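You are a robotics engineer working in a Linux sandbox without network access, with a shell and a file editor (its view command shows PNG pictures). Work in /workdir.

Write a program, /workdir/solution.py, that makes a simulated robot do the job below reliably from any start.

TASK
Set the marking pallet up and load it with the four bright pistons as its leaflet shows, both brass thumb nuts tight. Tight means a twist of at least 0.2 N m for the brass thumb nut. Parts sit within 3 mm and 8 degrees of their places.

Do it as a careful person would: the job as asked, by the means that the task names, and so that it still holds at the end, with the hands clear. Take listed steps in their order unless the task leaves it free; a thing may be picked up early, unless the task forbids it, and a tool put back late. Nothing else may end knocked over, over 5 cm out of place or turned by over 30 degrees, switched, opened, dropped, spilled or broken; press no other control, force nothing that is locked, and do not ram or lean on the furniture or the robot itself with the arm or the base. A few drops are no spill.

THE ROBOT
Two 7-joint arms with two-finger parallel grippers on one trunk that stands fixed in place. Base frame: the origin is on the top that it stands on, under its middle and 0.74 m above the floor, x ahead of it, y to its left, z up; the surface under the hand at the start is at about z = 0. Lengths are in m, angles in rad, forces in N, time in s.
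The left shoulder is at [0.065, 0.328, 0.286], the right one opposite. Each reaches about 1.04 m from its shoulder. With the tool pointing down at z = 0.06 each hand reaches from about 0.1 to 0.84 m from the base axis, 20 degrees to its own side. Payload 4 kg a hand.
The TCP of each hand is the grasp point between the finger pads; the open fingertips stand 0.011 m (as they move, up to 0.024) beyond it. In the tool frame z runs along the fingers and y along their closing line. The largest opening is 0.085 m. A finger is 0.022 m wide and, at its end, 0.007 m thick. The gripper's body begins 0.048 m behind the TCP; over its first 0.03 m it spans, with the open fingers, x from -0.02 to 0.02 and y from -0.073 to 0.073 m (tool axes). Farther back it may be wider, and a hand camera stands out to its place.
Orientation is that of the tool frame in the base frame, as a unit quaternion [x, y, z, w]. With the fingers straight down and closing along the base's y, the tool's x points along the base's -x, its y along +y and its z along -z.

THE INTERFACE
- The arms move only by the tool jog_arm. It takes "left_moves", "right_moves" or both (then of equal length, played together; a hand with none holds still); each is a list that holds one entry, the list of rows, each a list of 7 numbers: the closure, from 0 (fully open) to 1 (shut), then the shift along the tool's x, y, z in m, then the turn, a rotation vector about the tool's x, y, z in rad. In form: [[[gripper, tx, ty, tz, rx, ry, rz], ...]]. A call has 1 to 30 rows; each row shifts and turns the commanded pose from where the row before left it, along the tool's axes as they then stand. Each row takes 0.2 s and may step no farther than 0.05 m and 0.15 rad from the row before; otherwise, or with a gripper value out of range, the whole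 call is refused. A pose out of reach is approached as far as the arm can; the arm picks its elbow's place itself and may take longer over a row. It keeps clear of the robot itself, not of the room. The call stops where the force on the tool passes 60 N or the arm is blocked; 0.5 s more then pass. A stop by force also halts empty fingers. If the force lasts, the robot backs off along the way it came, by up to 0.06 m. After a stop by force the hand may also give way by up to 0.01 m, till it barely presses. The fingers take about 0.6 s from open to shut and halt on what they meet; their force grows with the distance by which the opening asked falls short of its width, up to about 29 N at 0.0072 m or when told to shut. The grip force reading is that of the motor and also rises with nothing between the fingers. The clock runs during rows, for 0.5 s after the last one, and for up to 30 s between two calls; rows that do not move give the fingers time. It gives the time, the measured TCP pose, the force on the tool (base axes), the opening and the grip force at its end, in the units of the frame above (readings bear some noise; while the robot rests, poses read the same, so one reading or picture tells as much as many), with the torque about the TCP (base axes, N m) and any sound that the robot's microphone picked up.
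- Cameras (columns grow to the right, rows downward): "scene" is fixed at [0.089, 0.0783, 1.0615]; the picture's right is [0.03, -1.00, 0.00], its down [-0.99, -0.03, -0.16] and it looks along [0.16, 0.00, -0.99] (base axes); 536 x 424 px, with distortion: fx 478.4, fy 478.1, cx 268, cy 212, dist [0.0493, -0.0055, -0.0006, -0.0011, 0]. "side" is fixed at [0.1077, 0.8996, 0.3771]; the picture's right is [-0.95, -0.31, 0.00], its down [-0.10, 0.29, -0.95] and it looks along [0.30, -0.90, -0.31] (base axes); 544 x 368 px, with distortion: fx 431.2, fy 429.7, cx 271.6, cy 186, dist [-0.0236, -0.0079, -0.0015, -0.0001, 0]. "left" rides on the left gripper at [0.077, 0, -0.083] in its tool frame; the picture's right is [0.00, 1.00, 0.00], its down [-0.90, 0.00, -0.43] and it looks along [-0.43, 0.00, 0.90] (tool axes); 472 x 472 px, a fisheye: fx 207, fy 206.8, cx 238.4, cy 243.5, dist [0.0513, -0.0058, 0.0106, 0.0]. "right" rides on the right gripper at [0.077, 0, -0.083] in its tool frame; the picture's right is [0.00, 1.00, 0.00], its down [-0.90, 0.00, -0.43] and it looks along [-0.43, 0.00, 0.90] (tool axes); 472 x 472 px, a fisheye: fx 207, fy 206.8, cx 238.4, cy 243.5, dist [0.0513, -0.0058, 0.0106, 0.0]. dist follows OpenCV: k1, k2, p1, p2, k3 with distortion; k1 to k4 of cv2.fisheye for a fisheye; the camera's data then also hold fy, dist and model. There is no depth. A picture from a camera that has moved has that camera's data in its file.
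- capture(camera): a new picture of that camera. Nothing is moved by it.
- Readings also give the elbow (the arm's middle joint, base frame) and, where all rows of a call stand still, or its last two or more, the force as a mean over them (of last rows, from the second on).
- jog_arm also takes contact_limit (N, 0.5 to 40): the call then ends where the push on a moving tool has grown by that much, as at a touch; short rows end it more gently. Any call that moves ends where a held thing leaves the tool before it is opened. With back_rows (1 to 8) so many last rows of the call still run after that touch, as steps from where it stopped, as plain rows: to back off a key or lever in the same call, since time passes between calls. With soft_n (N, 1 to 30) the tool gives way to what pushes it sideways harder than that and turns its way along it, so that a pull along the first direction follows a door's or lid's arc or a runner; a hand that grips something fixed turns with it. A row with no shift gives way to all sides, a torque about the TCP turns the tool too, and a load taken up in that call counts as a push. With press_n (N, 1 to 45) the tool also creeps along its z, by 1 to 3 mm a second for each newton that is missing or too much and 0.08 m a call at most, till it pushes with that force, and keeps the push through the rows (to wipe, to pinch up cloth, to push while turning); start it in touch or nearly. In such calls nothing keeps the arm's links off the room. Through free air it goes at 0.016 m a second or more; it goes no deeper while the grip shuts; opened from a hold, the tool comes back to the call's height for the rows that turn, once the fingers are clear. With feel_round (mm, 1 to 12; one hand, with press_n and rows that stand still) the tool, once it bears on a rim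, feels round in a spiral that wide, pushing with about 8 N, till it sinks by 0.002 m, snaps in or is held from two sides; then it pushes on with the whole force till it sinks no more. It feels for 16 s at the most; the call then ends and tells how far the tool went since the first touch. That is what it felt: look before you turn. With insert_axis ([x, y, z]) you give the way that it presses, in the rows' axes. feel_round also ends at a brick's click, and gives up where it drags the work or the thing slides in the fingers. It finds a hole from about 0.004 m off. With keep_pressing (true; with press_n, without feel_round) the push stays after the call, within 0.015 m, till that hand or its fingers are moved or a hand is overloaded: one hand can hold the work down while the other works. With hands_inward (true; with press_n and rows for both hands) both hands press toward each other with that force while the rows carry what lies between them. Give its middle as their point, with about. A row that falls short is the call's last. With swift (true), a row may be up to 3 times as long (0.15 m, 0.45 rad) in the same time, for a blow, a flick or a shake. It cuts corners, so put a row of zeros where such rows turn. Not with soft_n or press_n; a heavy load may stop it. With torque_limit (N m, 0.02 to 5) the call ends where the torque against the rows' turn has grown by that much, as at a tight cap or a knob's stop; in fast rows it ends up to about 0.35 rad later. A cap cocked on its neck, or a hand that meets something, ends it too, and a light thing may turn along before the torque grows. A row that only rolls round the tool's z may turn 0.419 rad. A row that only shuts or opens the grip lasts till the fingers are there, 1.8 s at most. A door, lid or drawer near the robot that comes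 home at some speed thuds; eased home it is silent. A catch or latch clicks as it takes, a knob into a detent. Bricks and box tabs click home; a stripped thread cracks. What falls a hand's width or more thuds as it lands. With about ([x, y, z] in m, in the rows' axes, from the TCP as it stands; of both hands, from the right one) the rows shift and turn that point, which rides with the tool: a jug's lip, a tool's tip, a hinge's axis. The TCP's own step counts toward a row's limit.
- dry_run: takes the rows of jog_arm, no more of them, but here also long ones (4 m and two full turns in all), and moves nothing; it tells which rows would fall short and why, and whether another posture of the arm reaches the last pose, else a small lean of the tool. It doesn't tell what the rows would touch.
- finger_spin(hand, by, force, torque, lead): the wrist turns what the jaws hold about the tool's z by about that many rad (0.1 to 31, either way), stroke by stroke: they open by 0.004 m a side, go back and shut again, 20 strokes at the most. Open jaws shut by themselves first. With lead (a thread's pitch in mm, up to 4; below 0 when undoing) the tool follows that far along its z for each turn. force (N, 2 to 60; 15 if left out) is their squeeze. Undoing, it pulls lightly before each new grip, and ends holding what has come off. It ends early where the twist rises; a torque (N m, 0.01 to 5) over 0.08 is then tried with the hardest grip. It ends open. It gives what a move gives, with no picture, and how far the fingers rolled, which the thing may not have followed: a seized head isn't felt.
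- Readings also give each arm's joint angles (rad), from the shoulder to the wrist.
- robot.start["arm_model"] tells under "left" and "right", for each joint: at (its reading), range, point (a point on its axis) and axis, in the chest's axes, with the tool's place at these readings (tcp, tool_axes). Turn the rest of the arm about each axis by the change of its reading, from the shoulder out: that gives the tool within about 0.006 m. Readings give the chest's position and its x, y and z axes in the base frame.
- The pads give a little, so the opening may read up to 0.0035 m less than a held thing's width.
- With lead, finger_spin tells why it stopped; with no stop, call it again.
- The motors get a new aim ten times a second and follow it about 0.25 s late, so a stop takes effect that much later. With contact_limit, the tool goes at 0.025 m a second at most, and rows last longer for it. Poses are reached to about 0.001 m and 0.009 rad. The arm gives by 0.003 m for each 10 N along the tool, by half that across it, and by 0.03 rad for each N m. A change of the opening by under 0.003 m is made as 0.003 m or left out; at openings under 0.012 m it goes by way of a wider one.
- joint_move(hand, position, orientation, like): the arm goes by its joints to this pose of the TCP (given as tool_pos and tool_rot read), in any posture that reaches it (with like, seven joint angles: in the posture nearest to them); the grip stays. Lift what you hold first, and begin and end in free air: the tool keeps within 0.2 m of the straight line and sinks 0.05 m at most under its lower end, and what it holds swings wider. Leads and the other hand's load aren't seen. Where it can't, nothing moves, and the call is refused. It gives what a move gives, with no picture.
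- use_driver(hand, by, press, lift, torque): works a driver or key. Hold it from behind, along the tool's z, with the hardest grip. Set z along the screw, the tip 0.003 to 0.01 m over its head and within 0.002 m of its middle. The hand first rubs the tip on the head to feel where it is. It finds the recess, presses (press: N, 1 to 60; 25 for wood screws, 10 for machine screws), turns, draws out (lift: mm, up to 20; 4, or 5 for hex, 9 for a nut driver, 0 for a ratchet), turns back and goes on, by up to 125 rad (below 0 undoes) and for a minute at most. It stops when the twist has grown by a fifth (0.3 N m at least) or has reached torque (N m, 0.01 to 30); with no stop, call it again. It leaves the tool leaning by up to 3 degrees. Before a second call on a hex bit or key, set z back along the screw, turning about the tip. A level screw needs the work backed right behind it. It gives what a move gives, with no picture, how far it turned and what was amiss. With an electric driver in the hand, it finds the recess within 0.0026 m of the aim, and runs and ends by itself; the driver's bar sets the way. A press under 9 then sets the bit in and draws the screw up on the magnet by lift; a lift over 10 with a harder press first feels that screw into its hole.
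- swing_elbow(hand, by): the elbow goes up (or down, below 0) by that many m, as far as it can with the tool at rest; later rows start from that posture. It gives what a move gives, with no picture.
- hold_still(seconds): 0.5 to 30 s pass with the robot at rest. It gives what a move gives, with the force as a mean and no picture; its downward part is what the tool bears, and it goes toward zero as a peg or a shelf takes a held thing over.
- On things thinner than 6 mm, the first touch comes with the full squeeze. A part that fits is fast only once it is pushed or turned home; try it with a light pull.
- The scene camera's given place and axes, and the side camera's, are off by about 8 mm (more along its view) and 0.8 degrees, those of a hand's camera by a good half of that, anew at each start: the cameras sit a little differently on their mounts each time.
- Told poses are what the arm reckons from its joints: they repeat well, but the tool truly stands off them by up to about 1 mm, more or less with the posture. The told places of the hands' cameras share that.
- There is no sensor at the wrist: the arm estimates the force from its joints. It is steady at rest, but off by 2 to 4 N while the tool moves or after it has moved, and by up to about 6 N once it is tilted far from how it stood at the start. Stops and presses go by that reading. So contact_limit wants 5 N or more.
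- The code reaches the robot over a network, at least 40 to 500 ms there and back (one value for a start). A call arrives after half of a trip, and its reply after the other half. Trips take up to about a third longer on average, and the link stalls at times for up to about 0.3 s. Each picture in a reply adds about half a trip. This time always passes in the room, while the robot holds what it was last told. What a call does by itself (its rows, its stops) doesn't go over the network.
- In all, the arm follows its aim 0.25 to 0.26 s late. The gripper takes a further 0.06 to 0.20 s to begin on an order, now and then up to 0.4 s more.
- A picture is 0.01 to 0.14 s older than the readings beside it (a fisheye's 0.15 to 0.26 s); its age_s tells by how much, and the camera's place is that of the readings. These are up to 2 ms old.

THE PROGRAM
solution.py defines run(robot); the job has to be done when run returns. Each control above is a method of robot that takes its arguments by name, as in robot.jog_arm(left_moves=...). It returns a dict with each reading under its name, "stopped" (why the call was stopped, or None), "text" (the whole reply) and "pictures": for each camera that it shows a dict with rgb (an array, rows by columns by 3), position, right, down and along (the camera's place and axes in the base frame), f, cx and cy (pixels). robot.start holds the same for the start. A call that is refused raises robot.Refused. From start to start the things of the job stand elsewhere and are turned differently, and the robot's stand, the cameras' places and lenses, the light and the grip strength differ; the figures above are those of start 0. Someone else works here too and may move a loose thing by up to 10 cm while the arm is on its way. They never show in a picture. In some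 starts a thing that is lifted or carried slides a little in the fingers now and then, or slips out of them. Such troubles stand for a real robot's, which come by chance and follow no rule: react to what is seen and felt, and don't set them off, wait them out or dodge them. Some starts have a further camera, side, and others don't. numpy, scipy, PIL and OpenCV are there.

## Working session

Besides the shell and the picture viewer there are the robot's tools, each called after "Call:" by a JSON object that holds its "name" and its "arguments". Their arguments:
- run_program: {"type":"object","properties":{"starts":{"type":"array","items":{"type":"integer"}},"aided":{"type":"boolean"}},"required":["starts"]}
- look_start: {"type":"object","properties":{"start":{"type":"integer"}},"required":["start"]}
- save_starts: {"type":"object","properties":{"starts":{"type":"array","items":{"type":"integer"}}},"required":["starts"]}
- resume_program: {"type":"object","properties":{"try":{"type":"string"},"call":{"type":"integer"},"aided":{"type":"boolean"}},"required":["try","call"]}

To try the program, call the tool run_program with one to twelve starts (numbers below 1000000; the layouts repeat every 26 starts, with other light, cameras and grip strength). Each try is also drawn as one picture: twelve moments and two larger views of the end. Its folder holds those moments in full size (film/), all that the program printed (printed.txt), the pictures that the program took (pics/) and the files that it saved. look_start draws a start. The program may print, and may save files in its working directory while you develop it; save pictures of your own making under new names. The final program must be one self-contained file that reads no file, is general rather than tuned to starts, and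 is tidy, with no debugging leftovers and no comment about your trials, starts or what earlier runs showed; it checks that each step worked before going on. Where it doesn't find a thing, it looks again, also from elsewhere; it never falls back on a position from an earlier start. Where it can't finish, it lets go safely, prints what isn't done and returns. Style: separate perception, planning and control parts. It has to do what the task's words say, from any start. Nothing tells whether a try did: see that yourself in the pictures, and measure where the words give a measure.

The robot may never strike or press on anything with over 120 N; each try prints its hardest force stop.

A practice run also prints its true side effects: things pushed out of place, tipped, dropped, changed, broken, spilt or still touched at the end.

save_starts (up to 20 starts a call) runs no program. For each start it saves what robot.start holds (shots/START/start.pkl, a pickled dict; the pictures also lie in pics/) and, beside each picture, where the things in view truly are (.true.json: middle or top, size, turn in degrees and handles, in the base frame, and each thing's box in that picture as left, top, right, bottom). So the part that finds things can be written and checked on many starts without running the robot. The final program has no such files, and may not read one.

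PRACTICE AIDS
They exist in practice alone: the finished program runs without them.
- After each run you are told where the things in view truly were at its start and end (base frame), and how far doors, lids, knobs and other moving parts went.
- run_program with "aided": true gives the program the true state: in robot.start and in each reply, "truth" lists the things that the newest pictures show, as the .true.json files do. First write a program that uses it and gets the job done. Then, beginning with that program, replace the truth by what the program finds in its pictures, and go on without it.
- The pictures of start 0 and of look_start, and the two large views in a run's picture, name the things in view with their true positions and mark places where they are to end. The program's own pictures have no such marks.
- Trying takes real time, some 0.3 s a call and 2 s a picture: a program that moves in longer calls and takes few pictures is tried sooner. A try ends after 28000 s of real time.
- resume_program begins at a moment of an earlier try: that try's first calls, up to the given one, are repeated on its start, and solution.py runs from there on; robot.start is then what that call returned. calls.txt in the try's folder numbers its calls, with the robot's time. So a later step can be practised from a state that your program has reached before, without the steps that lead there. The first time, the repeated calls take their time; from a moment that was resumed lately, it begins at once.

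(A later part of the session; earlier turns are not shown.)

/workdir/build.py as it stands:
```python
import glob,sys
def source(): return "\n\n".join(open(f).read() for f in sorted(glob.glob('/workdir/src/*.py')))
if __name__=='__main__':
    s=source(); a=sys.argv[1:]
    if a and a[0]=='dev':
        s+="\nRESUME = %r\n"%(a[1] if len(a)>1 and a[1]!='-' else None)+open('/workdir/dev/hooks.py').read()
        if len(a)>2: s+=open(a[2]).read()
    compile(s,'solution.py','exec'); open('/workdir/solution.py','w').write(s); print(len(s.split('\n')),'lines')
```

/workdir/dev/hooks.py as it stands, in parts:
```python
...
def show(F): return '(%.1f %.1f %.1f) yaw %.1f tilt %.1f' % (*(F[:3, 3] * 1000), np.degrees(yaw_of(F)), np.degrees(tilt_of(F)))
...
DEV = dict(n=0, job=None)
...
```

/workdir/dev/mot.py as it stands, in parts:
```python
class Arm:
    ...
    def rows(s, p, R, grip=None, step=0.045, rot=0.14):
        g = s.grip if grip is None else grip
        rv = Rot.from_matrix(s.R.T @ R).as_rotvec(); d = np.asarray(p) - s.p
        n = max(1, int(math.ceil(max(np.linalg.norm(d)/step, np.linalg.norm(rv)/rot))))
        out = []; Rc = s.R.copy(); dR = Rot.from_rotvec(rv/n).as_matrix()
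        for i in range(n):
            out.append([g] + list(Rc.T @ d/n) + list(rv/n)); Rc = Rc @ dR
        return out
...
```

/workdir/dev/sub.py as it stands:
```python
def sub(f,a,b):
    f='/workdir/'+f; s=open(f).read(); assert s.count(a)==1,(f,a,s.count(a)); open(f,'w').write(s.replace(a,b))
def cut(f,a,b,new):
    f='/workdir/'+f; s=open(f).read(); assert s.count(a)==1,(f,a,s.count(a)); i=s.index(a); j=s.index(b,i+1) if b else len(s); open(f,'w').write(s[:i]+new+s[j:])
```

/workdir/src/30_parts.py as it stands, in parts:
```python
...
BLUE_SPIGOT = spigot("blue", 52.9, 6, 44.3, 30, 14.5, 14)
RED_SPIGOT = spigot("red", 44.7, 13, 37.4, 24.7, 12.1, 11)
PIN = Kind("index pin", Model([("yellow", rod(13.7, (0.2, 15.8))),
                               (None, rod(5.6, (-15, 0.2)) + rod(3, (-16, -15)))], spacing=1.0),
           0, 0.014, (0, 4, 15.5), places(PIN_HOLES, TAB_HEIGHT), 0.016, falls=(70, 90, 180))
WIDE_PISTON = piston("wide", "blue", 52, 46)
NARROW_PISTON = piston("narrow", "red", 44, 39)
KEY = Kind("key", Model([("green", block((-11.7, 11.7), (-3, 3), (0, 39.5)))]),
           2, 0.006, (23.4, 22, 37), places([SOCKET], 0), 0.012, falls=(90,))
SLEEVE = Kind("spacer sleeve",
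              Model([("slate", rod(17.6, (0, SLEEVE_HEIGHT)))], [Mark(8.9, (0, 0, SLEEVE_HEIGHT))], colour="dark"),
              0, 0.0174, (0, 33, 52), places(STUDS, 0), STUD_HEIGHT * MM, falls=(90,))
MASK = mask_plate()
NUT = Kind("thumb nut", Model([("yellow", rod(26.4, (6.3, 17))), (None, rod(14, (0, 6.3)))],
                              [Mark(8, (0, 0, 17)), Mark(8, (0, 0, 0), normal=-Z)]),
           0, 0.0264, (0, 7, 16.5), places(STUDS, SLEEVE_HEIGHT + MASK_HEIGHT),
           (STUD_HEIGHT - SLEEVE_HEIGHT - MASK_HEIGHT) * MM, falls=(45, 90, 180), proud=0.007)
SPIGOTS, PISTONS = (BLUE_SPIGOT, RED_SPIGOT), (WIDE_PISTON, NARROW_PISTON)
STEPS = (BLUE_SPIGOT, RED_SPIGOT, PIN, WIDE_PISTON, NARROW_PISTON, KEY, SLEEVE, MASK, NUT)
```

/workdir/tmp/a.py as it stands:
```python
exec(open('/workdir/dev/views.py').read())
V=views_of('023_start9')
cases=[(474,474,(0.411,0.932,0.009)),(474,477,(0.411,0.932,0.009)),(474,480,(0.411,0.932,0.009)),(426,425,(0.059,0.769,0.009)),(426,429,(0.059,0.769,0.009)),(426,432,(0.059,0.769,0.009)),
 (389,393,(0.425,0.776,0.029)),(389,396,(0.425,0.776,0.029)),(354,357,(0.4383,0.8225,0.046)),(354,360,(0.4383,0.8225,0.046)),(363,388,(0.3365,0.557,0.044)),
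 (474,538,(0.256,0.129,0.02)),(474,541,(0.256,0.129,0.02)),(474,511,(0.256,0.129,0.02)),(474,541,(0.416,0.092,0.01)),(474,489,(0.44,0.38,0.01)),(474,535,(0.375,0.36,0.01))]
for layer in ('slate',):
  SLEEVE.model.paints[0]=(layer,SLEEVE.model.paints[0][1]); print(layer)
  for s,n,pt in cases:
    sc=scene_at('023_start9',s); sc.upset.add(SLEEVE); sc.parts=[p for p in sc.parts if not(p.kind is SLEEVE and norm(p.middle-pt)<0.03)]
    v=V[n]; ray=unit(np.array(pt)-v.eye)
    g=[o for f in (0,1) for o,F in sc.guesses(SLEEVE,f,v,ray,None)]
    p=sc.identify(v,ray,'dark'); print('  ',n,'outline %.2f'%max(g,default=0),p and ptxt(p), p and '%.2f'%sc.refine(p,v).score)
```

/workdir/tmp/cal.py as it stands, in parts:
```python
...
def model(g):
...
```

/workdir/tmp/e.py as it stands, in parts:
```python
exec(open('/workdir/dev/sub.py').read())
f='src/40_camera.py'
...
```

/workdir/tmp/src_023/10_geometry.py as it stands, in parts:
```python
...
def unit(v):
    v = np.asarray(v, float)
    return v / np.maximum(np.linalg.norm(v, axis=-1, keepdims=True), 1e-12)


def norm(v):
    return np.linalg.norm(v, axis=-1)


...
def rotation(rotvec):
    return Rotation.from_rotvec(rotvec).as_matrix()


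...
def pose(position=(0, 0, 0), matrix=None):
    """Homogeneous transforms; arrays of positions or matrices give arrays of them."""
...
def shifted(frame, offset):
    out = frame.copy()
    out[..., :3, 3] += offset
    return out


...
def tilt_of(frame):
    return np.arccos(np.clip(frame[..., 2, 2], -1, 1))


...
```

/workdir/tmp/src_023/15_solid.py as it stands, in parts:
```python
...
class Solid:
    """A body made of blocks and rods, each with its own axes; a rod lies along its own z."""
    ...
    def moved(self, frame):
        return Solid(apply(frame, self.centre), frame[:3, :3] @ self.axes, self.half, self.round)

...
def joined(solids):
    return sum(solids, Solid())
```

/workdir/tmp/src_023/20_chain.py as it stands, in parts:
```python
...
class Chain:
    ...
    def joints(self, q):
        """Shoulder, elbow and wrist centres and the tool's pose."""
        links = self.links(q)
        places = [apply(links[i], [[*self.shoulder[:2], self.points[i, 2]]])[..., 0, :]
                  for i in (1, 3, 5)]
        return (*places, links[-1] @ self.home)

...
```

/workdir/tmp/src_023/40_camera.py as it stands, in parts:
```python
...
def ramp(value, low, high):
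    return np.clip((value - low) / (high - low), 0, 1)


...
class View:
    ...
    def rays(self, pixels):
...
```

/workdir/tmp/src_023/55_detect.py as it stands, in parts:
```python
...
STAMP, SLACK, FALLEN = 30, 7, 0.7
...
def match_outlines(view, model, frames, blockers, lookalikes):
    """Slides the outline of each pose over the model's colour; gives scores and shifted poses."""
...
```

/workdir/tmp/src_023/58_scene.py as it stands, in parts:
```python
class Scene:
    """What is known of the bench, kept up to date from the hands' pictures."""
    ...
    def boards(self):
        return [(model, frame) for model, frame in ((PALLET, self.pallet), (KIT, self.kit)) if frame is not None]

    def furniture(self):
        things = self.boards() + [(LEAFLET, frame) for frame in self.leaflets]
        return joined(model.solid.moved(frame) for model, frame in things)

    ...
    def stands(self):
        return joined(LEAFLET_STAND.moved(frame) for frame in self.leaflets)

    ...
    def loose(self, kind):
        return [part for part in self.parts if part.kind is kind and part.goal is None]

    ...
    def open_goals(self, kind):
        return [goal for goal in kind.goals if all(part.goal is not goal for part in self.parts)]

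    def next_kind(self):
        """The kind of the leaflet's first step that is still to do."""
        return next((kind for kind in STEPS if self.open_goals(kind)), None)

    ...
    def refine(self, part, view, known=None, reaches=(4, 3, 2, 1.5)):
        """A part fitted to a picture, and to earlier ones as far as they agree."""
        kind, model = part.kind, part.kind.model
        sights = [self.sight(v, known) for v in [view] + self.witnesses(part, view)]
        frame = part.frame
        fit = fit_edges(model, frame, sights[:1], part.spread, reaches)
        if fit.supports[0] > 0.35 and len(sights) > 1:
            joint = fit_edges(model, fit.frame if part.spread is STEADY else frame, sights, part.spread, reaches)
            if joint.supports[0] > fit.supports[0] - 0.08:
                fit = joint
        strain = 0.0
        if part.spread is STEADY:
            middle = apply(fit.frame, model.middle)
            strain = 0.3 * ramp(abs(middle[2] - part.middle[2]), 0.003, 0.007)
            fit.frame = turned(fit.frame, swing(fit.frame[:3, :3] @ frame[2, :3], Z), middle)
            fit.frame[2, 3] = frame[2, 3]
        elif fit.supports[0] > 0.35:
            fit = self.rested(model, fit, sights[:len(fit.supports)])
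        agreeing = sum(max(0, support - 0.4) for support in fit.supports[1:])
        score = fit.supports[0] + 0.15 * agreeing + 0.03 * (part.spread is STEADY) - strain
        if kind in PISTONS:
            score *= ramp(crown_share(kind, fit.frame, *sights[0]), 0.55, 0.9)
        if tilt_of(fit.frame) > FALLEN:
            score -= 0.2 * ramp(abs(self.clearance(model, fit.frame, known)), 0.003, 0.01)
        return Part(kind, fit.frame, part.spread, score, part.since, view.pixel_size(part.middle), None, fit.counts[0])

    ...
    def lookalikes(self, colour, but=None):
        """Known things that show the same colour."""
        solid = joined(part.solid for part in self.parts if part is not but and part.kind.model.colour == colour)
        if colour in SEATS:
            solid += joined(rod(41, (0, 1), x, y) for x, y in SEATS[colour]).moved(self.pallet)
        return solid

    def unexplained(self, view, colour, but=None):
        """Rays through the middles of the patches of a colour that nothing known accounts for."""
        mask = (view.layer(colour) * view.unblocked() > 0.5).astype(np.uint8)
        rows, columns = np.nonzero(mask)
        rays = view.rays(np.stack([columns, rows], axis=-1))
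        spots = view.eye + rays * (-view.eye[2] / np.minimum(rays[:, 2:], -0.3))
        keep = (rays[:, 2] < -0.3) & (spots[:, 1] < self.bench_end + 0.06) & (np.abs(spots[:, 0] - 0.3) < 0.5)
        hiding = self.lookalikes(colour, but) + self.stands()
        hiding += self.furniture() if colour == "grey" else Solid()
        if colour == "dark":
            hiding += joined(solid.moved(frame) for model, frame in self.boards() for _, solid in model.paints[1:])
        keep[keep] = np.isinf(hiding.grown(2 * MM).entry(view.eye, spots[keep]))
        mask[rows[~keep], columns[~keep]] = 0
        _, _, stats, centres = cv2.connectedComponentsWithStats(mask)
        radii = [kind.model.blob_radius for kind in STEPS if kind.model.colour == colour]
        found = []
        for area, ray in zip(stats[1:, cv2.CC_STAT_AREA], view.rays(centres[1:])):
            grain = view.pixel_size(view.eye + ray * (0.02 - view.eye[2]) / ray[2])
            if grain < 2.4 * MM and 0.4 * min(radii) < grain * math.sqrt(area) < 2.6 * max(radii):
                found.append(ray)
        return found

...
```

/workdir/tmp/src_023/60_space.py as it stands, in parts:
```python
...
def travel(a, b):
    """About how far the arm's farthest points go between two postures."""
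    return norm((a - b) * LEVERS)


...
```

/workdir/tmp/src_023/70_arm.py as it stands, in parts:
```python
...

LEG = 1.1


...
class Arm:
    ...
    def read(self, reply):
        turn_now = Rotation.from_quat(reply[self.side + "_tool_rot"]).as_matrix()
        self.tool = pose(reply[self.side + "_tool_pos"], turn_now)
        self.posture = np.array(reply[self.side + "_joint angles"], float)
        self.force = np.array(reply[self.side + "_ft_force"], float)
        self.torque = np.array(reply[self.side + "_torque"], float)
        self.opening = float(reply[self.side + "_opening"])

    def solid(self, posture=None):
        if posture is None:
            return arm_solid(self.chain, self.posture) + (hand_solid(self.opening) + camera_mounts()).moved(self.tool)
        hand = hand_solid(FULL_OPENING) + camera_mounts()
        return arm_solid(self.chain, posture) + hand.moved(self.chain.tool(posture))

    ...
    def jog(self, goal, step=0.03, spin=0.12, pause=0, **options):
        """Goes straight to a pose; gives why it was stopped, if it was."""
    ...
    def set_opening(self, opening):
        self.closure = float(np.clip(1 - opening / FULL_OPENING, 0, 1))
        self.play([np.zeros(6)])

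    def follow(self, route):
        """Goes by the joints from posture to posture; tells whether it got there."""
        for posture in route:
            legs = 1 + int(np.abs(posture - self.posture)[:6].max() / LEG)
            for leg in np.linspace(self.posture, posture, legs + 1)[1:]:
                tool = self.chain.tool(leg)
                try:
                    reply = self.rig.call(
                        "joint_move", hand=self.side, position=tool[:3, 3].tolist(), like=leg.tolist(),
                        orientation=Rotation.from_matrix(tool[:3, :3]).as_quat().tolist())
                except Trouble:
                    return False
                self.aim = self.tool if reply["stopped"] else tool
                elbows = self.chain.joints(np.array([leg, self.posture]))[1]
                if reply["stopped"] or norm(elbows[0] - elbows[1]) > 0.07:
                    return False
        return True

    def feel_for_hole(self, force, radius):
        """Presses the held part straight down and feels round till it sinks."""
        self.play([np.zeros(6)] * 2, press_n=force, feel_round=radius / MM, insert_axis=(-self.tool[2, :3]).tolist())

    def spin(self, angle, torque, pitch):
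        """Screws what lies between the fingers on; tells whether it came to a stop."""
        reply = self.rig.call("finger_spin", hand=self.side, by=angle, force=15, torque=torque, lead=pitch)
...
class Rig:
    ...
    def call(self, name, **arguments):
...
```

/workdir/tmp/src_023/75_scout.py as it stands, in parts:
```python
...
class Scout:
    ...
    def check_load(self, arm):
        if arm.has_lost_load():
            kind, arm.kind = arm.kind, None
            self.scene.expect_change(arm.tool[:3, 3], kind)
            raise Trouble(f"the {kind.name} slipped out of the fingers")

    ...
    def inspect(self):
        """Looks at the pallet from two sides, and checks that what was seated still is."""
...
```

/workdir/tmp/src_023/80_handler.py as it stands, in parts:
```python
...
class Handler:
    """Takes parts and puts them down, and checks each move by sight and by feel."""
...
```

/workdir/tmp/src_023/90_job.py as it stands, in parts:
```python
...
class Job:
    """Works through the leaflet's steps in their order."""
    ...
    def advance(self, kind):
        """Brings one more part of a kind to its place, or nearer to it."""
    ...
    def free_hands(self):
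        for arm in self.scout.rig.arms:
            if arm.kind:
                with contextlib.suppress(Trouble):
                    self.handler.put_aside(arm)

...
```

```bash
cd /workdir && python3 - <<'EOF'
exec(open('/workdir/dev/sub.py').read())
cut('src/70_arm.py','    def follow(self, route):','    def feel_for_hole','''    def follow(self, route):
        """Goes by the joints from posture to posture; tells whether it got there."""
        for posture in route:
            legs = 1 + int(np.abs(posture - self.posture)[:6].max() / LEG)
            if not all(self.move_joints(leg) for leg in np.linspace(self.posture, posture, legs + 1)[1:]):
                return False
        return True

    def move_joints(self, posture):
        """One straight move of the joints. If it is refused it is made in halves, and the last bit by rows."""
        tool = self.chain.tool(posture)
        try:
            stopped = self.rig.call(
                "joint_move", hand=self.side, position=tool[:3, 3].tolist(), like=posture.tolist(),
                orientation=Rotation.from_matrix(tool[:3, :3]).as_quat().tolist())["stopped"]
            self.aim = self.tool if stopped else tool
        except Trouble:
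            if travel(posture, self.posture) > SHORT_LEG:
                return self.move_joints((self.posture + posture) / 2) and self.move_joints(posture)
            stopped = self.jog(tool, step=0.01, contact_limit=12)
        elbows = self.chain.joints(np.array([posture, self.posture]))[1]
        return not stopped and norm(elbows[0] - elbows[1]) < 0.07

''')
sub('src/70_arm.py','LEG = 1.1\n','LEG, SHORT_LEG = 1.1, 0.09\n')
sub('src/58_scene.py','''        keep = (rays[:, 2] < -0.3) & (spots[:, 1] < self.bench_end + 0.06) & (np.abs(spots[:, 0] - 0.3) < 0.5)
        hiding = self.lookalikes(colour, but) + self.stands()
        hiding += self.furniture() if colour == "grey" else Solid()
        if colour == "dark":
            hiding += joined(solid.moved(frame) for model, frame in self.boards() for _, solid in model.paints[1:])
''','''        beyond = 0.0 if colour == "dark" else 0.06
        keep = (rays[:, 2] < -0.3) & (spots[:, 1] < self.bench_end + beyond)
        keep &= (spots[:, 0] > -0.04 - 2 * beyond) & (spots[:, 0] < 0.8)
        hiding = self.lookalikes(colour, but) + self.stands()
        hiding += self.furniture() if colour == "grey" else Solid()
        if colour == "dark":
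            hiding += joined(solid.moved(frame) for model, frame in self.boards() for _, solid in model.paints[1:])
            hiding += joined(part.solid for part in self.loose(MASK))
''')
sub('src/58_scene.py','''        if tilt_of(fit.frame) > FALLEN:
            score -= ''','''        if kind is SLEEVE:
            outline, _ = match_outlines(view, model, fit.frame[None], sights[0][1], self.lookalikes("dark", known))
            score *= ramp(outline[0], 0.15, 0.6)
        if tilt_of(fit.frame) > FALLEN:
            score -= ''')
EOF
python3 tmp/a.py | cut -c1-170; grep -n "" runs/023_start25/printed.txt | grep -v "  #\|held sup\|pallet sup\|== STATE\|focus\|update " | cut -c1-170 | sed -n '/SURVEY/,$p' | grep -i "pin\|insp\|not\|twist" 
```

```text
slate
   474 outline 0.84 spacer sleeve (429.3 912.5 8.8) yaw -139.6 tilt 90.0 sc 0.73 gr 0.99 S 0.73
   477 outline 0.73 spacer sleeve (429.7 913.5 14.4) yaw -138.3 tilt 96.6 sc 0.65 gr 1.05 L 0.65
   480 outline 0.62 spacer sleeve (394.1 953.0 8.8) yaw 41.2 tilt 90.0 sc 0.68 gr 1.56 S 0.74
   425 outline 0.87 spacer sleeve (40.3 787.9 8.8) yaw 44.9 tilt 90.0 sc 0.92 gr 0.91 S 0.98
   429 outline 0.87 spacer sleeve (39.6 788.9 8.8) yaw 44.9 tilt 90.0 sc 0.92 gr 0.98 S 0.98
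   432 outline 0.85 spacer sleeve (77.0 751.2 8.8) yaw -135.5 tilt 90.0 sc 0.87 gr 0.67 S 0.90
   393 outline 0.83 spacer sleeve (416.8 752.1 28.8) yaw 165.4 tilt 90.0 sc 0.89 gr 0.98 S 0.95
   396 outline 0.73 spacer sleeve (416.6 750.8 29.6) yaw 165.5 tilt 90.8 sc 0.79 gr 0.67 L 0.85
   357 outline 0.85 spacer sleeve (438.8 823.6 20.0) yaw 0.0 tilt 0.0 sc 0.91 gr 0.99 S 0.92
   360 outline 0.85 spacer sleeve (438.8 823.8 20.0) yaw 0.0 tilt 0.0 sc 0.86 gr 0.69 S 0.87
   388 outline 0.65 spacer sleeve (336.1 557.5 18.0) yaw -3.2 tilt 0.0 sc 0.86 gr 0.89 S 0.93
   538 outline 0.51 None None
   541 outline 0.48 None None
   511 outline 0.49 None None
   541 outline 0.63 None None
   489 outline 0.77 spacer sleeve (415.7 375.7 8.8) yaw 99.1 tilt 90.0 sc 0.77 gr 2.45 S 0.81
   535 outline 0.67 spacer sleeve (360.6 355.9 8.8) yaw 98.9 tilt 90.0 sc 0.55 gr 1.77 S 0.55
60:     index pin (384.3 496.6 16.0) yaw 1.0 tilt 0.0 sc 1.03 gr 1.18 S
61:     index pin (537.8 767.5 16.0) yaw -0.3 tilt 0.0 sc 1.05 gr 0.89 S
62:     index pin (432.6 775.5 16.0) yaw 0.0 tilt 0.0 sc 1.07 gr 0.97 S
63:     index pin (305.2 765.4 7.4) yaw 178.1 tilt 89.4 sc 0.96 gr 0.82 L
144:== INSPECT
218:== INSPECT
229:== PICK index pin (537.6 767.3 16.0) yaw 1.5 tilt 0.0 sc 1.09 gr 0.55 S left cost 0.9 pitch 0 goal 3.3s
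260:     seated index pin (389.9 393.2 24.0) yaw -46.1 tilt 0.1 sc 0.84 gr 0.87 S vs release d [-0.4  0.6 -0. ] r [ 0.1  0.1 -0. ] vs goal d [-0.1 -0.7 -0. ] r [-0.1  0. 
265:== PICK index pin (384.3 496.6 16.0) yaw 1.0 tilt 0.0 sc 1.03 gr 1.18 S left cost 0.6 pitch 0 goal 0.7s
293:     seated index pin (381.1 228.8 23.8) yaw -3.0 tilt 0.2 sc 0.93 gr 0.85 S vs release d [ 0.1 -0.  -0.2] r [ 0.1 -0.2 -0. ] vs goal d [ 0.1 -0.  -0.2] r [ 0.1 -0.2 
298:== PICK index pin (305.2 765.4 7.4) yaw 178.1 tilt 89.4 sc 0.96 gr 0.82 L left cost 6.3 pitch 60 goal 1.1s
331:     seated index pin (310.2 397.3 24.1) yaw -8.1 tilt 0.2 sc 0.91 gr 0.87 S vs release d [0.3 0.2 0.1] r [ 0.2 -0.1  0. ] vs goal d [-0.3 -0.2  0.1] r [-0.2  0.1  0.
336:== PICK index pin (433.0 775.4 16.0) yaw 1.1 tilt 0.0 sc 0.99 gr 0.86 S left cost 1.1 pitch 8 goal 1.9s
367:     seated index pin (301.9 231.9 24.5) yaw 13.7 tilt 0.1 sc 0.89 gr 0.84 S vs release d [-0.2 -0.2  0.5] r [-0.1 -0.  -0. ] vs goal d [-0.1 -0.3  0.5] r [-0.1 -0.1 
371:== INSPECT
446:== INSPECT
531:== INSPECT
573:== INSPECT
648:== INSPECT
688:== INSPECT
730:== SPIN lean 0 cost 0.0
731:== SPIN lean 6 cost 4.6
745:== TWIST 0.400
782:== SPIN lean 4 cost 2.4
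783:== SPIN lean 0 cost 1.6
812:== TWIST 0.500
817:== INSPECT
```

```bash
cd /workdir && for f in runs/0[12][0-9]_*/printed.txt; do grep -B3 "slipped out" $f | grep -v "^     " | awk -v f=$(basename $(dirname $f)) '/#/{l=$0} /slipped/{print f, substr(l,1,110), "|", $2,$3}'; done | sed 's/stopped.*|/STOP |/' | cut -c1-170; grep -c "== PICK" runs/0[12][0-9]_*/printed.txt | awk -F: '{s+=$2} END{print s}'
```

```text
020_start10   #412 l jog_a  [487.  613.5 147. ] e[-0.  -0.3 -3.8] F[-1.7  0.2 -0.5] op 0.0 t 775 STOP | thumb nut
021_start13   #47 l jog_a  [282.7 815.6 114.9] e[  0.4   0.8 -54.2] F[ 1.  -1.9 -1.8] op 0.0 t 151 STOP | blue spigot
021_start25   #145 l jog_a  [384.  496.1 134.6] e[  0.   -0.2 -29.6] F[-0.3  1.2  0.8] op 0.0 t 304 STOP | index pin
021_start5   #52 l joint  [341.1 301.9 171.6] e F[ 2.   1.2 -1.3] op 0.0 t 172 heard: thud | STOP | blue spigot
021_start5   #136 l jog_a  [213.5 413.3 122.3] e[ -0.9  -0.3 -54.8] F[ 1.  -1.5 -1.2] op 0.0 t 353 STOP | red spigot
021_start9   #454 l jog_a  [486.7 814.4 150. ] e[ 0.2 -0.  -0.8] F[ 1.  -2.4  0.7] op 0.0 t 1068 STOP | thumb nut
022_start13   #50 l joint  [284.1 803.8 169.8] e F[ 2.9 -0.6 -2. ] op 0.0 t 172 heard: thud | STOP | blue spigot
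022_start13   #353 l joint  [366.3 826.6 174.7] e F[ 0.6 -1.1  0.3] op 0.0 t 749 heard: thud | STOP | spacer sleeve
023_start2   #51 l joint  [289.3 690.8 168. ] e F[ 0.   0.3 -0.9] op 0.0 t 194 heard: thud | STOP | blue spigot
023_start5   #86 l joint  [562.7 443.3 213.7] e F[ 1.5 -3.9  1. ] op 0.0 t 254 heard: thud | STOP | blue spigot
023_start9   #171 l jog_a  [471.9 662.3 164.4] e[0.6 0.1 0.3] F[ 0.  -2.6 -0.6] op 0.0 t 368 heard: thud | STOP | index pin
023_start9   #363 l joint  [435.8 808.1 175.5] e F[ 0.5 -2.4 -0.1] op 0.0 t 722 STOP | spacer sleeve
458
```

```bash
cd /workdir && cat > dev/drop.py <<'EOF'


# ---------------- dev test: opens the fingers now and then after a lift, to practise picking up fallen parts ----------------
QUOTA = {BLUE_SPIGOT: 1, RED_SPIGOT: 1, PIN: 2, WIDE_PISTON: 1, NARROW_PISTON: 1, KEY: 1, SLEEVE: 1, MASK: 1, NUT: 2}
_take = Handler.take
def take(h, part):
    if 'rng' not in DEV: DEV['rng'] = np.random.default_rng(int(abs(h.scene.pallet[0, 3]) * 1e7) + DEV.get('seed', 0))
    rng, kind, fresh = DEV['rng'], part.kind, not part.fallen and DEV.get('just') is not part.kind
    targets = _take(h, part)
    DEV['just'] = None
    if QUOTA[kind] and fresh:
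        QUOTA[kind] -= 1; DEV['just'] = kind
        arm = h.scout.arm
        way = unit((h.scene.pallet - arm.tool)[:3, 3] * [1, 1, 0]) * rng.uniform(0, 0.05) + rng.normal(0, 0.004, 3) - rng.uniform(0, 0.03) * Z
        arm.jog(shifted(arm.aim, way) @ pose(matrix=rotation(rng.normal(0, 0.06, 3))), contact_limit=12)
        print('== DROP', kind.name, show(arm.tool @ arm.hold))
        arm.set_opening(arm.opening + 0.006); arm.set_opening(0)
        DEV['refund'] = 1
        h.scout.check_load(arm)
    return targets
Handler.take = take
GIVEN_UP = []
_open = Scene.open_goals
Scene.open_goals = lambda sc, kind: [] if kind in GIVEN_UP else _open(sc, kind)
def work(j):
    tries = {kind: 8 + 2 * len(kind.goals) for kind in STEPS}
    while kind := j.scene.next_kind():
        if not tries[kind]:
            print('== GIVE UP', kind.name); GIVEN_UP.append(kind)
            if kind in SPIGOTS or kind in (SLEEVE, MASK): return
            continue
        tries[kind] -= 1
        try:
            j.advance(kind)
            if not j.scene.open_goals(kind): j.scout.inspect()
        except Trouble as trouble:
            print(trouble); j.free_hands()
        tries[kind] += DEV.pop('refund', 0)
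Job.work = work
EOF
python3 build.py dev - dev/drop.py
```

```text
2875 lines
```

Call:
{"name": "run_program", "arguments": {"starts": [0,1,3,7]}}

```text
start 0: the program ran to its end; ended at 4529 s after 3967 calls; force stops 0; side effects: none; picture: runs/025_start0/film.png
truly, at the start (base frame, m): marking pallet middle [0.34, 0.066, 0.045], turned -91.0 degrees; blue spigot middle [0.179, 0.37, 0.017], turned 161.0 degrees; index pin middle [0.147, 0.205, 0.016], turned 2.0 degrees; wide bright piston middle [0.149, -0.011, 0.023], turned 172.0 degrees; red spigot middle [0.485, 0.141, 0.018], turned -174.0 degrees; index pin middle [0.284, 0.438, 0.016], turned -167.0 degrees; narrow bright piston middle [0.166, -0.241, 0.02], turned 120.0 degrees; red spigot middle [0.31, 0.351, 0.031], turned -1.0 degrees; index pin middle [0.412, 0.431, 0.016], turned 96.0 degrees; narrow bright piston middle [0.334, -0.127, 0.02], turned 110.0 degrees; blue spigot middle [0.144, 0.119, 0.017], turned -123.0 degrees; index pin middle [0.418, -0.143, 0.016], turned -172.0 degrees; wide bright piston middle [0.209, -0.114, 0.023], turned 11.0 degrees; spacer sleeve middle [0.423, 0.373, 0.046], turned -91.0 degrees; spacer sleeve middle [0.422, 0.325, 0.046], turned -91.0 degrees; mask plate middle [0.493, -0.264, 0.013], turned -175.0 degrees
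truly, at the end (base frame, m): marking pallet middle [0.34, 0.066, 0.045], turned -91.0 degrees; blue spigot middle [0.391, 0.024, 0.025], turned 88.0 degrees; index pin middle [0.421, 0.024, 0.024], turned -44.0 degrees; wide bright piston middle [0.301, 0.106, 0.047], turned 89.0 degrees; red spigot middle [0.395, 0.104, 0.029], turned 88.0 degrees; index pin middle [0.259, 0.107, 0.024], turned -134.0 degrees; narrow bright piston middle [0.299, 0.026, 0.051], turned 88.0 degrees; red spigot middle [0.285, 0.027, 0.029], turned -92.0 degrees; index pin middle [0.422, 0.104, 0.024], turned -160.0 degrees; narrow bright piston middle [0.33, -0.079, 0.022], turned -170.0 degrees; blue spigot middle [0.289, 0.106, 0.025], turned -91.0 degrees; index pin middle [0.258, 0.027, 0.024], turned 179.0 degrees; wide bright piston middle [0.454, -0.238, 0.029], turned -76.0 degrees; spacer sleeve middle [0.423, 0.373, 0.046], turned -91.0 degrees; spacer sleeve middle [0.422, 0.325, 0.046], turned -91.0 degrees; mask plate middle [0.493, -0.264, 0.013], turned -175.0 degrees
(r[side + '_ft_force']), r[side + '_opening'] * 1000, r['time'], extra))
          ~~~~~~~~~~~~~~~~~~~~~~~~~~~~~~~~~~~~~~~~~~~~~~^~~~~~~~~~~~~~~~~~~~~~~~~~~~~~~~~~~~~~~~~~~~~~~~~~~~~~~~~~~~~~~~~~~~~~~~~~~~~~~~~~~~~~~~~~~~~~~~~~~~~~~~~~~~~~~~~~~~~~~~~~~~~~~~~~~~~~~~~~~~
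    return array2string(a, max_line_width, precision, suppress_small, ' ', "")
    return _array2string(a, options, separator, prefix)
    return f(self, *args, **kwargs)
    format_function = _get_format_function(data, **options)
    return formatdict['float']()
           ~~~~~~~~~~~~~~~~~~~^^
    'float': lambda: FloatingFormat(
                     ~~~~~~~~~~~~~~^
        data, precision, floatmode, suppress, sign, legacy=legacy),
        ^^^^^^^^^^^^^^^^^^^^^^^^^^^^^^^^^^^^^^^^^^^^^^^^^^^^^^^^^^
    self.fillFormat(data)
    ~~~~~~~~~~~~~~~^^^^^^
    max_val = np.max(abs_non_zero)
    return _wrapreduction(a, np.maximum, 'max', axis, None, out,
                          keepdims=keepdims, initial=initial, where=where)
RecursionError: maximum recursion depth exceeded
real 2485 s cpu 908 s calls 3967

start 1: the program ran to its end; ended at 2480 s after 872 calls; force stops 0; side effects: none; picture: runs/025_start1/film.png
truly, at the start (base frame, m): marking pallet middle [0.357, 0.253, 0.045], turned -88.0 degrees; blue spigot middle [0.172, 0.593, 0.017], turned -70.0 degrees; index pin middle [0.147, 0.311, 0.016], turned -54.0 degrees; wide bright piston middle [0.101, 0.038, 0.023], turned -102.0 degrees; red spigot middle [0.269, 0.437, 0.031], turned -1.0 degrees; index pin middle [0.57, 0.57, 0.016], turned 67.0 degrees; narrow bright piston middle [0.172, -0.052, 0.02], turned 172.0 degrees; red spigot middle [0.14, 0.491, 0.018], turned -33.0 degrees; index pin middle [0.489, 0.349, 0.016], turned -98.0 degrees; narrow bright piston middle [0.145, 0.164, 0.02], turned -139.0 degrees; blue spigot middle [0.339, 0.438, 0.027], turned -1.0 degrees; index pin middle [0.189, 0.393, 0.016], turned 109.0 degrees; wide bright piston middle [0.23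, 0.047, 0.023], turned -46.0 degrees; spacer sleeve middle [0.454, 0.556, 0.046], turned -91.0 degrees; spacer sleeve middle [0.453, 0.508, 0.046], turned -91.0 degrees; mask plate middle [0.457, 0.022, 0.013], turned -90.0 degrees
truly, at the end (base frame, m): marking pallet middle [0.357, 0.253, 0.045], turned -88.0 degrees; blue spigot middle [0.41, 0.215, 0.025], turned 91.0 degrees; index pin middle [0.273, 0.29, 0.024], turned -148.0 degrees; wide bright piston middle [0.315, 0.291, 0.047], turned 94.0 degrees; red spigot middle [0.409, 0.295, 0.029], turned 93.0 degrees; index pin middle [0.44, 0.216, 0.024], turned -97.0 degrees; narrow bright piston middle [0.318, 0.212, 0.051], turned -83.0 degrees; red spigot middle [0.304, 0.211, 0.029], turned -87.0 degrees; index pin middle [0.437, 0.296, 0.024], turned 115.0 degrees; narrow bright piston middle [0.395, 0.295, 0.051], turned 93.0 degrees; blue spigot middle [0.303, 0.291, 0.025], turned -88.0 degrees; index pin middle [0.276, 0.209, 0.024], turned 1.0 degrees; wide bright piston middle [0.398, 0.214, 0.047], turned -91.0 degrees; spacer sleeve middle [0.36, 0.165, 0.044], turned 49.0 degrees; spacer sleeve middle [0.353, 0.34, 0.044], turned -118.0 degrees; mask plate middle [0.357, 0.253, 0.083], turned -88.0 degrees
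433.9 349.4 154. ] e F[-0.5 -1.2 -0.6] op 84.7 t 2325 
  #849 l jog_a  [433.9 349.4 154. ] e[-0.4 -0.2 -0.3] F[-0.5 -1.2 -0.7] op 84.7 t 2326 
  #850 capture
     pallet sup 0.96 n 205 d [ 0.  -0.1 -0.6] r [ 0.  0. -0.]
     pallet sup 0.94 n 60 d [-0.1 -0.2  0.1] r [ 0. -0.  0.]
  #851 l joint  [511.8 443.5  92.4] e F[-2.1  0.4 -1.6] op 84.7 t 2356 
  #852 l jog_a  [511.8 443.6  92.2] e[ 0.2  0.2 -0.1] F[-2.   0.4 -1.5] op 84.7 t 2357 
  #853 capture
     focus thumb nut (550.1 510.1 17.0) yaw -178.7 tilt 180.0 sc 0.94 gr 0.85 S d [-0. -0.  0.] r [-0.  -0.   0.4]
found no way to bring the thumb nut to its place
== STATE 853 thumb nut
== INSPECT
  #854 l joint  [434.3 154.6 154.5] e F[-0.7  1.  -0.5] op 84.7 t 2369 
  #855 l jog_a  [434.3 154.6 154.3] e[0.1 0.3 0. ] F[-0.8  1.1 -0.6] op 84.7 t 2370 
  #856 capture
  #857 l joint  [434.1 349.6 154.1] e F[ 0.1  0.2 -1.3] op 84.7 t 2386 
  #858 l jog_a  [434.2 349.6 154.1] e[ 0.   0.  -0.2] F[ 0.1  0.3 -1.2] op 84.7 t 2387 
  #859 capture
     pallet sup 0.97 n 205 d [ 0.   0.1 -0.5] r [ 0.   0.1 -0. ]
     pallet sup 0.94 n 158 d [-0.3 -0.3  0. ] r [-0.   0.   0.1]
  #860 l joint  [511.6 443.4  92. ] e F[-1.3 -0.3 -0.6] op 84.7 t 2415 
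  #861 l jog_a  [511.6 443.4  92.1] e[ 0.   0.  -0.2] F[-1.1 -0.2 -0.6] op 84.7 t 2416 
  #862 capture
     focus thumb nut (550.1 509.9 17.0) yaw -179.5 tilt 180.0 sc 0.93 gr 0.85 S d [0.1 0.2 0. ] r [-0.  -0.   0.5]
found no way to bring the thumb nut to its place
== STATE 862 thumb nut
== INSPECT
  #863 l joint  [434.2 154.5 154.3] e F[-0.9  2.2 -0.6] op 84.7 t 2428 
  #864 l jog_a  [434.2 154.5 154.2] e[ 0.1  0.1 -0.1] F[-1.   2.2 -0.7] op 84.7 t 2428 
  #865 capture
  #866 l joint  [433.9 349.2 153.8] e F[-0.3 -0.7 -0.9] op 84.7 t 2445 
  #867 l jog_a  [433.9 349.2 153.9] e[-0.2 -0.5 -0.4] F[-0.1 -0.6 -0.8] op 84.7 t 2446 
  #868 capture
     pallet sup 0.97 n 205 d [ 0.2  0.2 -0.5] r [ 0.   0.1 -0. ]
     pallet sup 0.94 n 62 d [ 0.1 -0.1  0.1] r [ 0. -0. -0.]
  #869 l joint  [511.3 443.   91.9] e F[-2.6  0.4  0.1] op 84.7 t 2474 
  #870 l jog_a  [511.4 443.   92.1] e[-0.2 -0.2 -0.2] F[-2.7  0.4  0.1] op 84.7 t 2475 
  #871 capture
     focus thumb nut (550.0 510.0 17.0) yaw 178.6 tilt 180.0 sc 0.97 gr 0.85 S d [-0.1 -0.1  0. ] r [-0.  -0.   0.7]
found no way to bring the thumb nut to its place
== GIVE UP thumb nut
  #872 l joint  [307.4 624.1 498. ] e F[ 0.6  0.3 -1.7] op 84.7 t 2480 
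The pallet is set up and loaded; both nuts are tight.
real 1621 s cpu 501 s calls 872

start 3: the program ran to its end; ended at 2821 s after 3511 calls; force stops 0; side effects: none; picture: runs/025_start3/film.png
truly, at the start (base frame, m): marking pallet middle [0.278, 0.596, 0.045], turned 177.0 degrees; blue spigot middle [0.208, 0.905, 0.027], turned -3.0 degrees; index pin middle [0.56, 0.882, 0.016], turned -17.0 degrees; wide bright piston middle [0.117, 0.622, 0.023], turned 108.0 degrees; red spigot middle [0.098, 0.81, 0.018], turned 11.0 degrees; index pin middle [0.128, 0.702, 0.016], turned 110.0 degrees; narrow bright piston middle [0.112, 0.514, 0.02], turned 142.0 degrees; red spigot middle [0.277, 0.899, 0.031], turned -3.0 degrees; index pin middle [0.036, 0.847, 0.016], turned -157.0 degrees; narrow bright piston middle [0.125, 0.423, 0.02], turned 7.0 degrees; blue spigot middle [0.273, 0.804, 0.027], turned -3.0 degrees; index pin middle [0.136, 0.96, 0.016], turned -80.0 degrees; wide bright piston middle [0.162, 0.272, 0.023], turned -95.0 degrees; spacer sleeve middle [0.391, 0.918, 0.046], turned -93.0 degrees; spacer sleeve middle [0.389, 0.87, 0.046], turned -93.0 degrees; mask plate middle [0.326, 0.369, 0.013], turned -3.0 degrees
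truly, at the end (base frame, m): marking pallet middle [0.278, 0.596, 0.045], turned 177.0 degrees; blue spigot middle [0.32, 0.647, 0.025], turned 177.0 degrees; index pin middle [0.314, 0.512, 0.024], turned 116.0 degrees; wide bright piston middle [0.236, 0.558, 0.047], turned -3.0 degrees; red spigot middle [0.241, 0.653, 0.029], turned 177.0 degrees; index pin middle [0.322, 0.677, 0.024], turned 162.0 degrees; narrow bright piston middle [0.24, 0.638, 0.051], turned 176.0 degrees; red spigot middle [0.315, 0.54, 0.029], turned -3.0 degrees; index pin middle [0.242, 0.681, 0.024], turned -175.0 degrees; narrow bright piston middle [0.239, 0.348, 0.023], turned 108.0 degrees; blue spigot middle [0.236, 0.546, 0.025], turned -2.0 degrees; index pin middle [0.235, 0.516, 0.024], turned -5.0 degrees; wide bright piston middle [0.113, 0.77, 0.026], turned -91.0 degrees; spacer sleeve middle [0.391, 0.918, 0.046], turned -93.0 degrees; spacer sleeve middle [0.389, 0.87, 0.046], turned -93.0 degrees; mask plate middle [0.326, 0.369, 0.013], turned -3.0 degrees
(r[side + '_ft_force']), r[side + '_opening'] * 1000, r['time'], extra))
          ~~~~~~~~~~~~~~~~~~~~~~~~~~~~~~~~~~~~~~~~~~~~~~^~~~~~~~~~~~~~~~~~~~~~~~~~~~~~~~~~~~~~~~~~~~~~~~~~~~~~~~~~~~~~~~~~~~~~~~~~~~~~~~~~~~~~~~~~~~~~~~~~~~~~~~~~~~~~~~~~~~~~~~~~~~~~~~~~~~~~~~~~~~
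    return array2string(a, max_line_width, precision, suppress_small, ' ', "")
    return _array2string(a, options, separator, prefix)
    return f(self, *args, **kwargs)
    format_function = _get_format_function(data, **options)
    return formatdict['float']()
           ~~~~~~~~~~~~~~~~~~~^^
    'float': lambda: FloatingFormat(
                     ~~~~~~~~~~~~~~^
        data, precision, floatmode, suppress, sign, legacy=legacy),
        ^^^^^^^^^^^^^^^^^^^^^^^^^^^^^^^^^^^^^^^^^^^^^^^^^^^^^^^^^^
    self.fillFormat(data)
    ~~~~~~~~~~~~~~~^^^^^^
    max_val = np.max(abs_non_zero)
    return _wrapreduction(a, np.maximum, 'max', axis, None, out,
                          keepdims=keepdims, initial=initial, where=where)
RecursionError: maximum recursion depth exceeded
real 1748 s cpu 661 s calls 3511

start 7: the program ran to its end; ended at 399 s after 155 calls; force stops 0; side effects: none; picture: runs/025_start7/film.png
truly, at the start (base frame, m): marking pallet middle [0.287, 0.07, 0.045], turned -89.0 degrees; blue spigot middle [0.05, 0.209, 0.017], turned -84.0 degrees; index pin middle [0.548, 0.337, 0.016], turned -101.0 degrees; wide bright piston middle [0.098, 0.025, 0.023], turned 175.0 degrees; red spigot middle [0.034, 0.113, 0.018], turned -118.0 degrees; index pin middle [0.457, 0.15, 0.016], turned -116.0 degrees; narrow bright piston middle [0.255, -0.166, 0.02], turned 2.0 degrees; red spigot middle [0.259, 0.411, 0.023], turned 77.0 degrees; index pin middle [0.444, 0.107, 0.016], turned -9.0 degrees; narrow bright piston middle [0.162, -0.209, 0.02], turned -26.0 degrees; blue spigot middle [0.275, 0.251, 0.027], turned 0.0 degrees; index pin middle [0.326, 0.43, 0.016], turned 99.0 degrees; wide bright piston middle [0.194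, -0.091, 0.023], turned -90.0 degrees; spacer sleeve middle [0.388, 0.37, 0.046], turned -90.0 degrees; spacer sleeve middle [0.388, 0.322, 0.046], turned -90.0 degrees; mask plate middle [0.407, -0.178, 0.013], turned -90.0 degrees
truly, at the end (base frame, m): marking pallet middle [0.287, 0.07, 0.045], turned -89.0 degrees; blue spigot middle [0.175, 0.178, 0.018], turned -94.0 degrees; index pin middle [0.548, 0.337, 0.016], turned -101.0 degrees; wide bright piston middle [0.098, 0.025, 0.023], turned 175.0 degrees; red spigot middle [0.034, 0.113, 0.018], turned -118.0 degrees; index pin middle [0.457, 0.15, 0.016], turned -116.0 degrees; narrow bright piston middle [0.255, -0.166, 0.02], turned 2.0 degrees; red spigot middle [0.259, 0.411, 0.023], turned 77.0 degrees; index pin middle [0.444, 0.107, 0.016], turned -9.0 degrees; narrow bright piston middle [0.162, -0.209, 0.02], turned -26.0 degrees; blue spigot middle [0.275, 0.251, 0.027], turned 0.0 degrees; index pin middle [0.326, 0.43, 0.016], turned 99.0 degrees; wide bright piston middle [0.194, -0.091, 0.023], turned -90.0 degrees; spacer sleeve middle [0.388, 0.37, 0.046], turned -90.0 degrees; spacer sleeve middle [0.388, 0.322, 0.046], turned -90.0 degrees; mask plate middle [0.407, -0.178, 0.013], turned -90.0 degrees

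  #131 l joint  [228.7 140.2 107.9] e F[ 0.9 -1.   0. ] op 85.3 t 347 
  #132 l jog_a  [229.1 140.1 107.9] e[ 0.4  0.2 -0.1] F[ 0.9 -0.6 -0.1] op 85.3 t 348 
  #133 capture
     focus blue spigot (162.0 178.3 23.9) yaw -84.5 tilt 180.0 sc 1.02 gr 0.80 S d [0.1 0.1 0. ] r [0. 0. 0.]
found no way to bring the blue spigot to its place
== STATE 133 blue spigot
== INSPECT
  #134 l joint  [302.7  52.  158.8] e F[-1.8 -0.2  0. ] op 85.3 t 351 
  #135 l joint  [363.9 -28.2 154.1] e F[-1.3 -0.9 -0.1] op 85.3 t 353 
  #136 l jog_a  [363.9 -27.9 154.1] e[ 0.1 -0.1 -0.2] F[-1.2 -1.  -0.2] op 85.3 t 354 
  #137 capture
  #138 l joint  [364.  167.6 154.3] e F[ 0.8 -0.7 -0.5] op 85.3 t 356 
  #139 l jog_a  [364.1 167.5 154.3] e[0.3 0.  0. ] F[ 0.8 -0.7 -0.6] op 85.3 t 357 
  #140 capture
     pallet sup 0.97 n 665 d [-0.3  0.3  0.5] r [ 0.   0.1 -0. ]
     pallet sup 0.97 n 647 d [ 0.  -0.1 -0.3] r [0.  0.1 0. ]
  #141 l joint  [228.5 139.6 108.6] e F[-0.3  0.1 -0.4] op 85.3 t 367 
  #142 l jog_a  [228.6 139.8 107.8] e[-0.  -0.  -0.2] F[-0.1 -0.3 -0.5] op 85.3 t 368 
  #143 capture
     focus blue spigot (162.1 178.3 23.9) yaw -84.8 tilt 180.0 sc 1.01 gr 0.80 S d [ 0.  -0.1  0. ] r [0. 0. 0.]
found no way to bring the blue spigot to its place
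== STATE 143 blue spigot
== INSPECT
  #144 l joint  [302.   51.6 158.8] e F[-1.4  0.  -1.3] op 85.3 t 372 
  #145 l joint  [363.8 -28.1 154.1] e F[-0.9  0.7 -0.8] op 85.3 t 373 
  #146 l jog_a  [363.9 -27.8 154.3] e[ 0.1 -0.1  0. ] F[-1.   0.7 -0.8] op 85.3 t 374 
  #147 capture
  #148 l joint  [363.7 168.3 154.4] e F[-0.1  0.4 -0.4] op 85.3 t 376 
  #149 l jog_a  [364.  167.9 154.6] e[0.2 0.3 0.3] F[ 0.   0.2 -0.5] op 85.3 t 377 
  #150 capture
     pallet sup 0.97 n 665 d [-0.2  0.1  0.5] r [ 0.1  0.2 -0. ]
     pallet sup 0.97 n 647 d [ 0.4 -0.1 -0.3] r [0.1 0.  0.1]
  #151 l joint  [228.7 139.4 107.8] e F[-1.   0.2 -1.7] op 85.3 t 387 
  #152 l jog_a  [229.  139.4 107.8] e[ 0.3 -0.4 -0.2] F[-1.   0.1 -1.7] op 85.3 t 388 
  #153 capture
     focus blue spigot (162.1 178.3 23.9) yaw -85.8 tilt 180.0 sc 1.03 gr 0.79 S d [-0.  -0.1  0. ] r [ 0.   0.  -0.1]
found no way to bring the blue spigot to its place
== GIVE UP blue spigot
  #154 l joint  [446.2 287.6 276.1] e F[-0.3 -0.3 -0.5] op 85.3 t 395 
  #155 l joint  [374.7 549.6 496.6] e F[-0.4 -1.2  0.4] op 85.3 t 399 
Not done: 2 x red spigot, 4 x index pin, 2 x wide piston, 2 x narrow piston, 1 x key, 2 x spacer sleeve, 1 x mask plate, 2 x thumb nut
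real 343 s cpu 176 s calls 155
```

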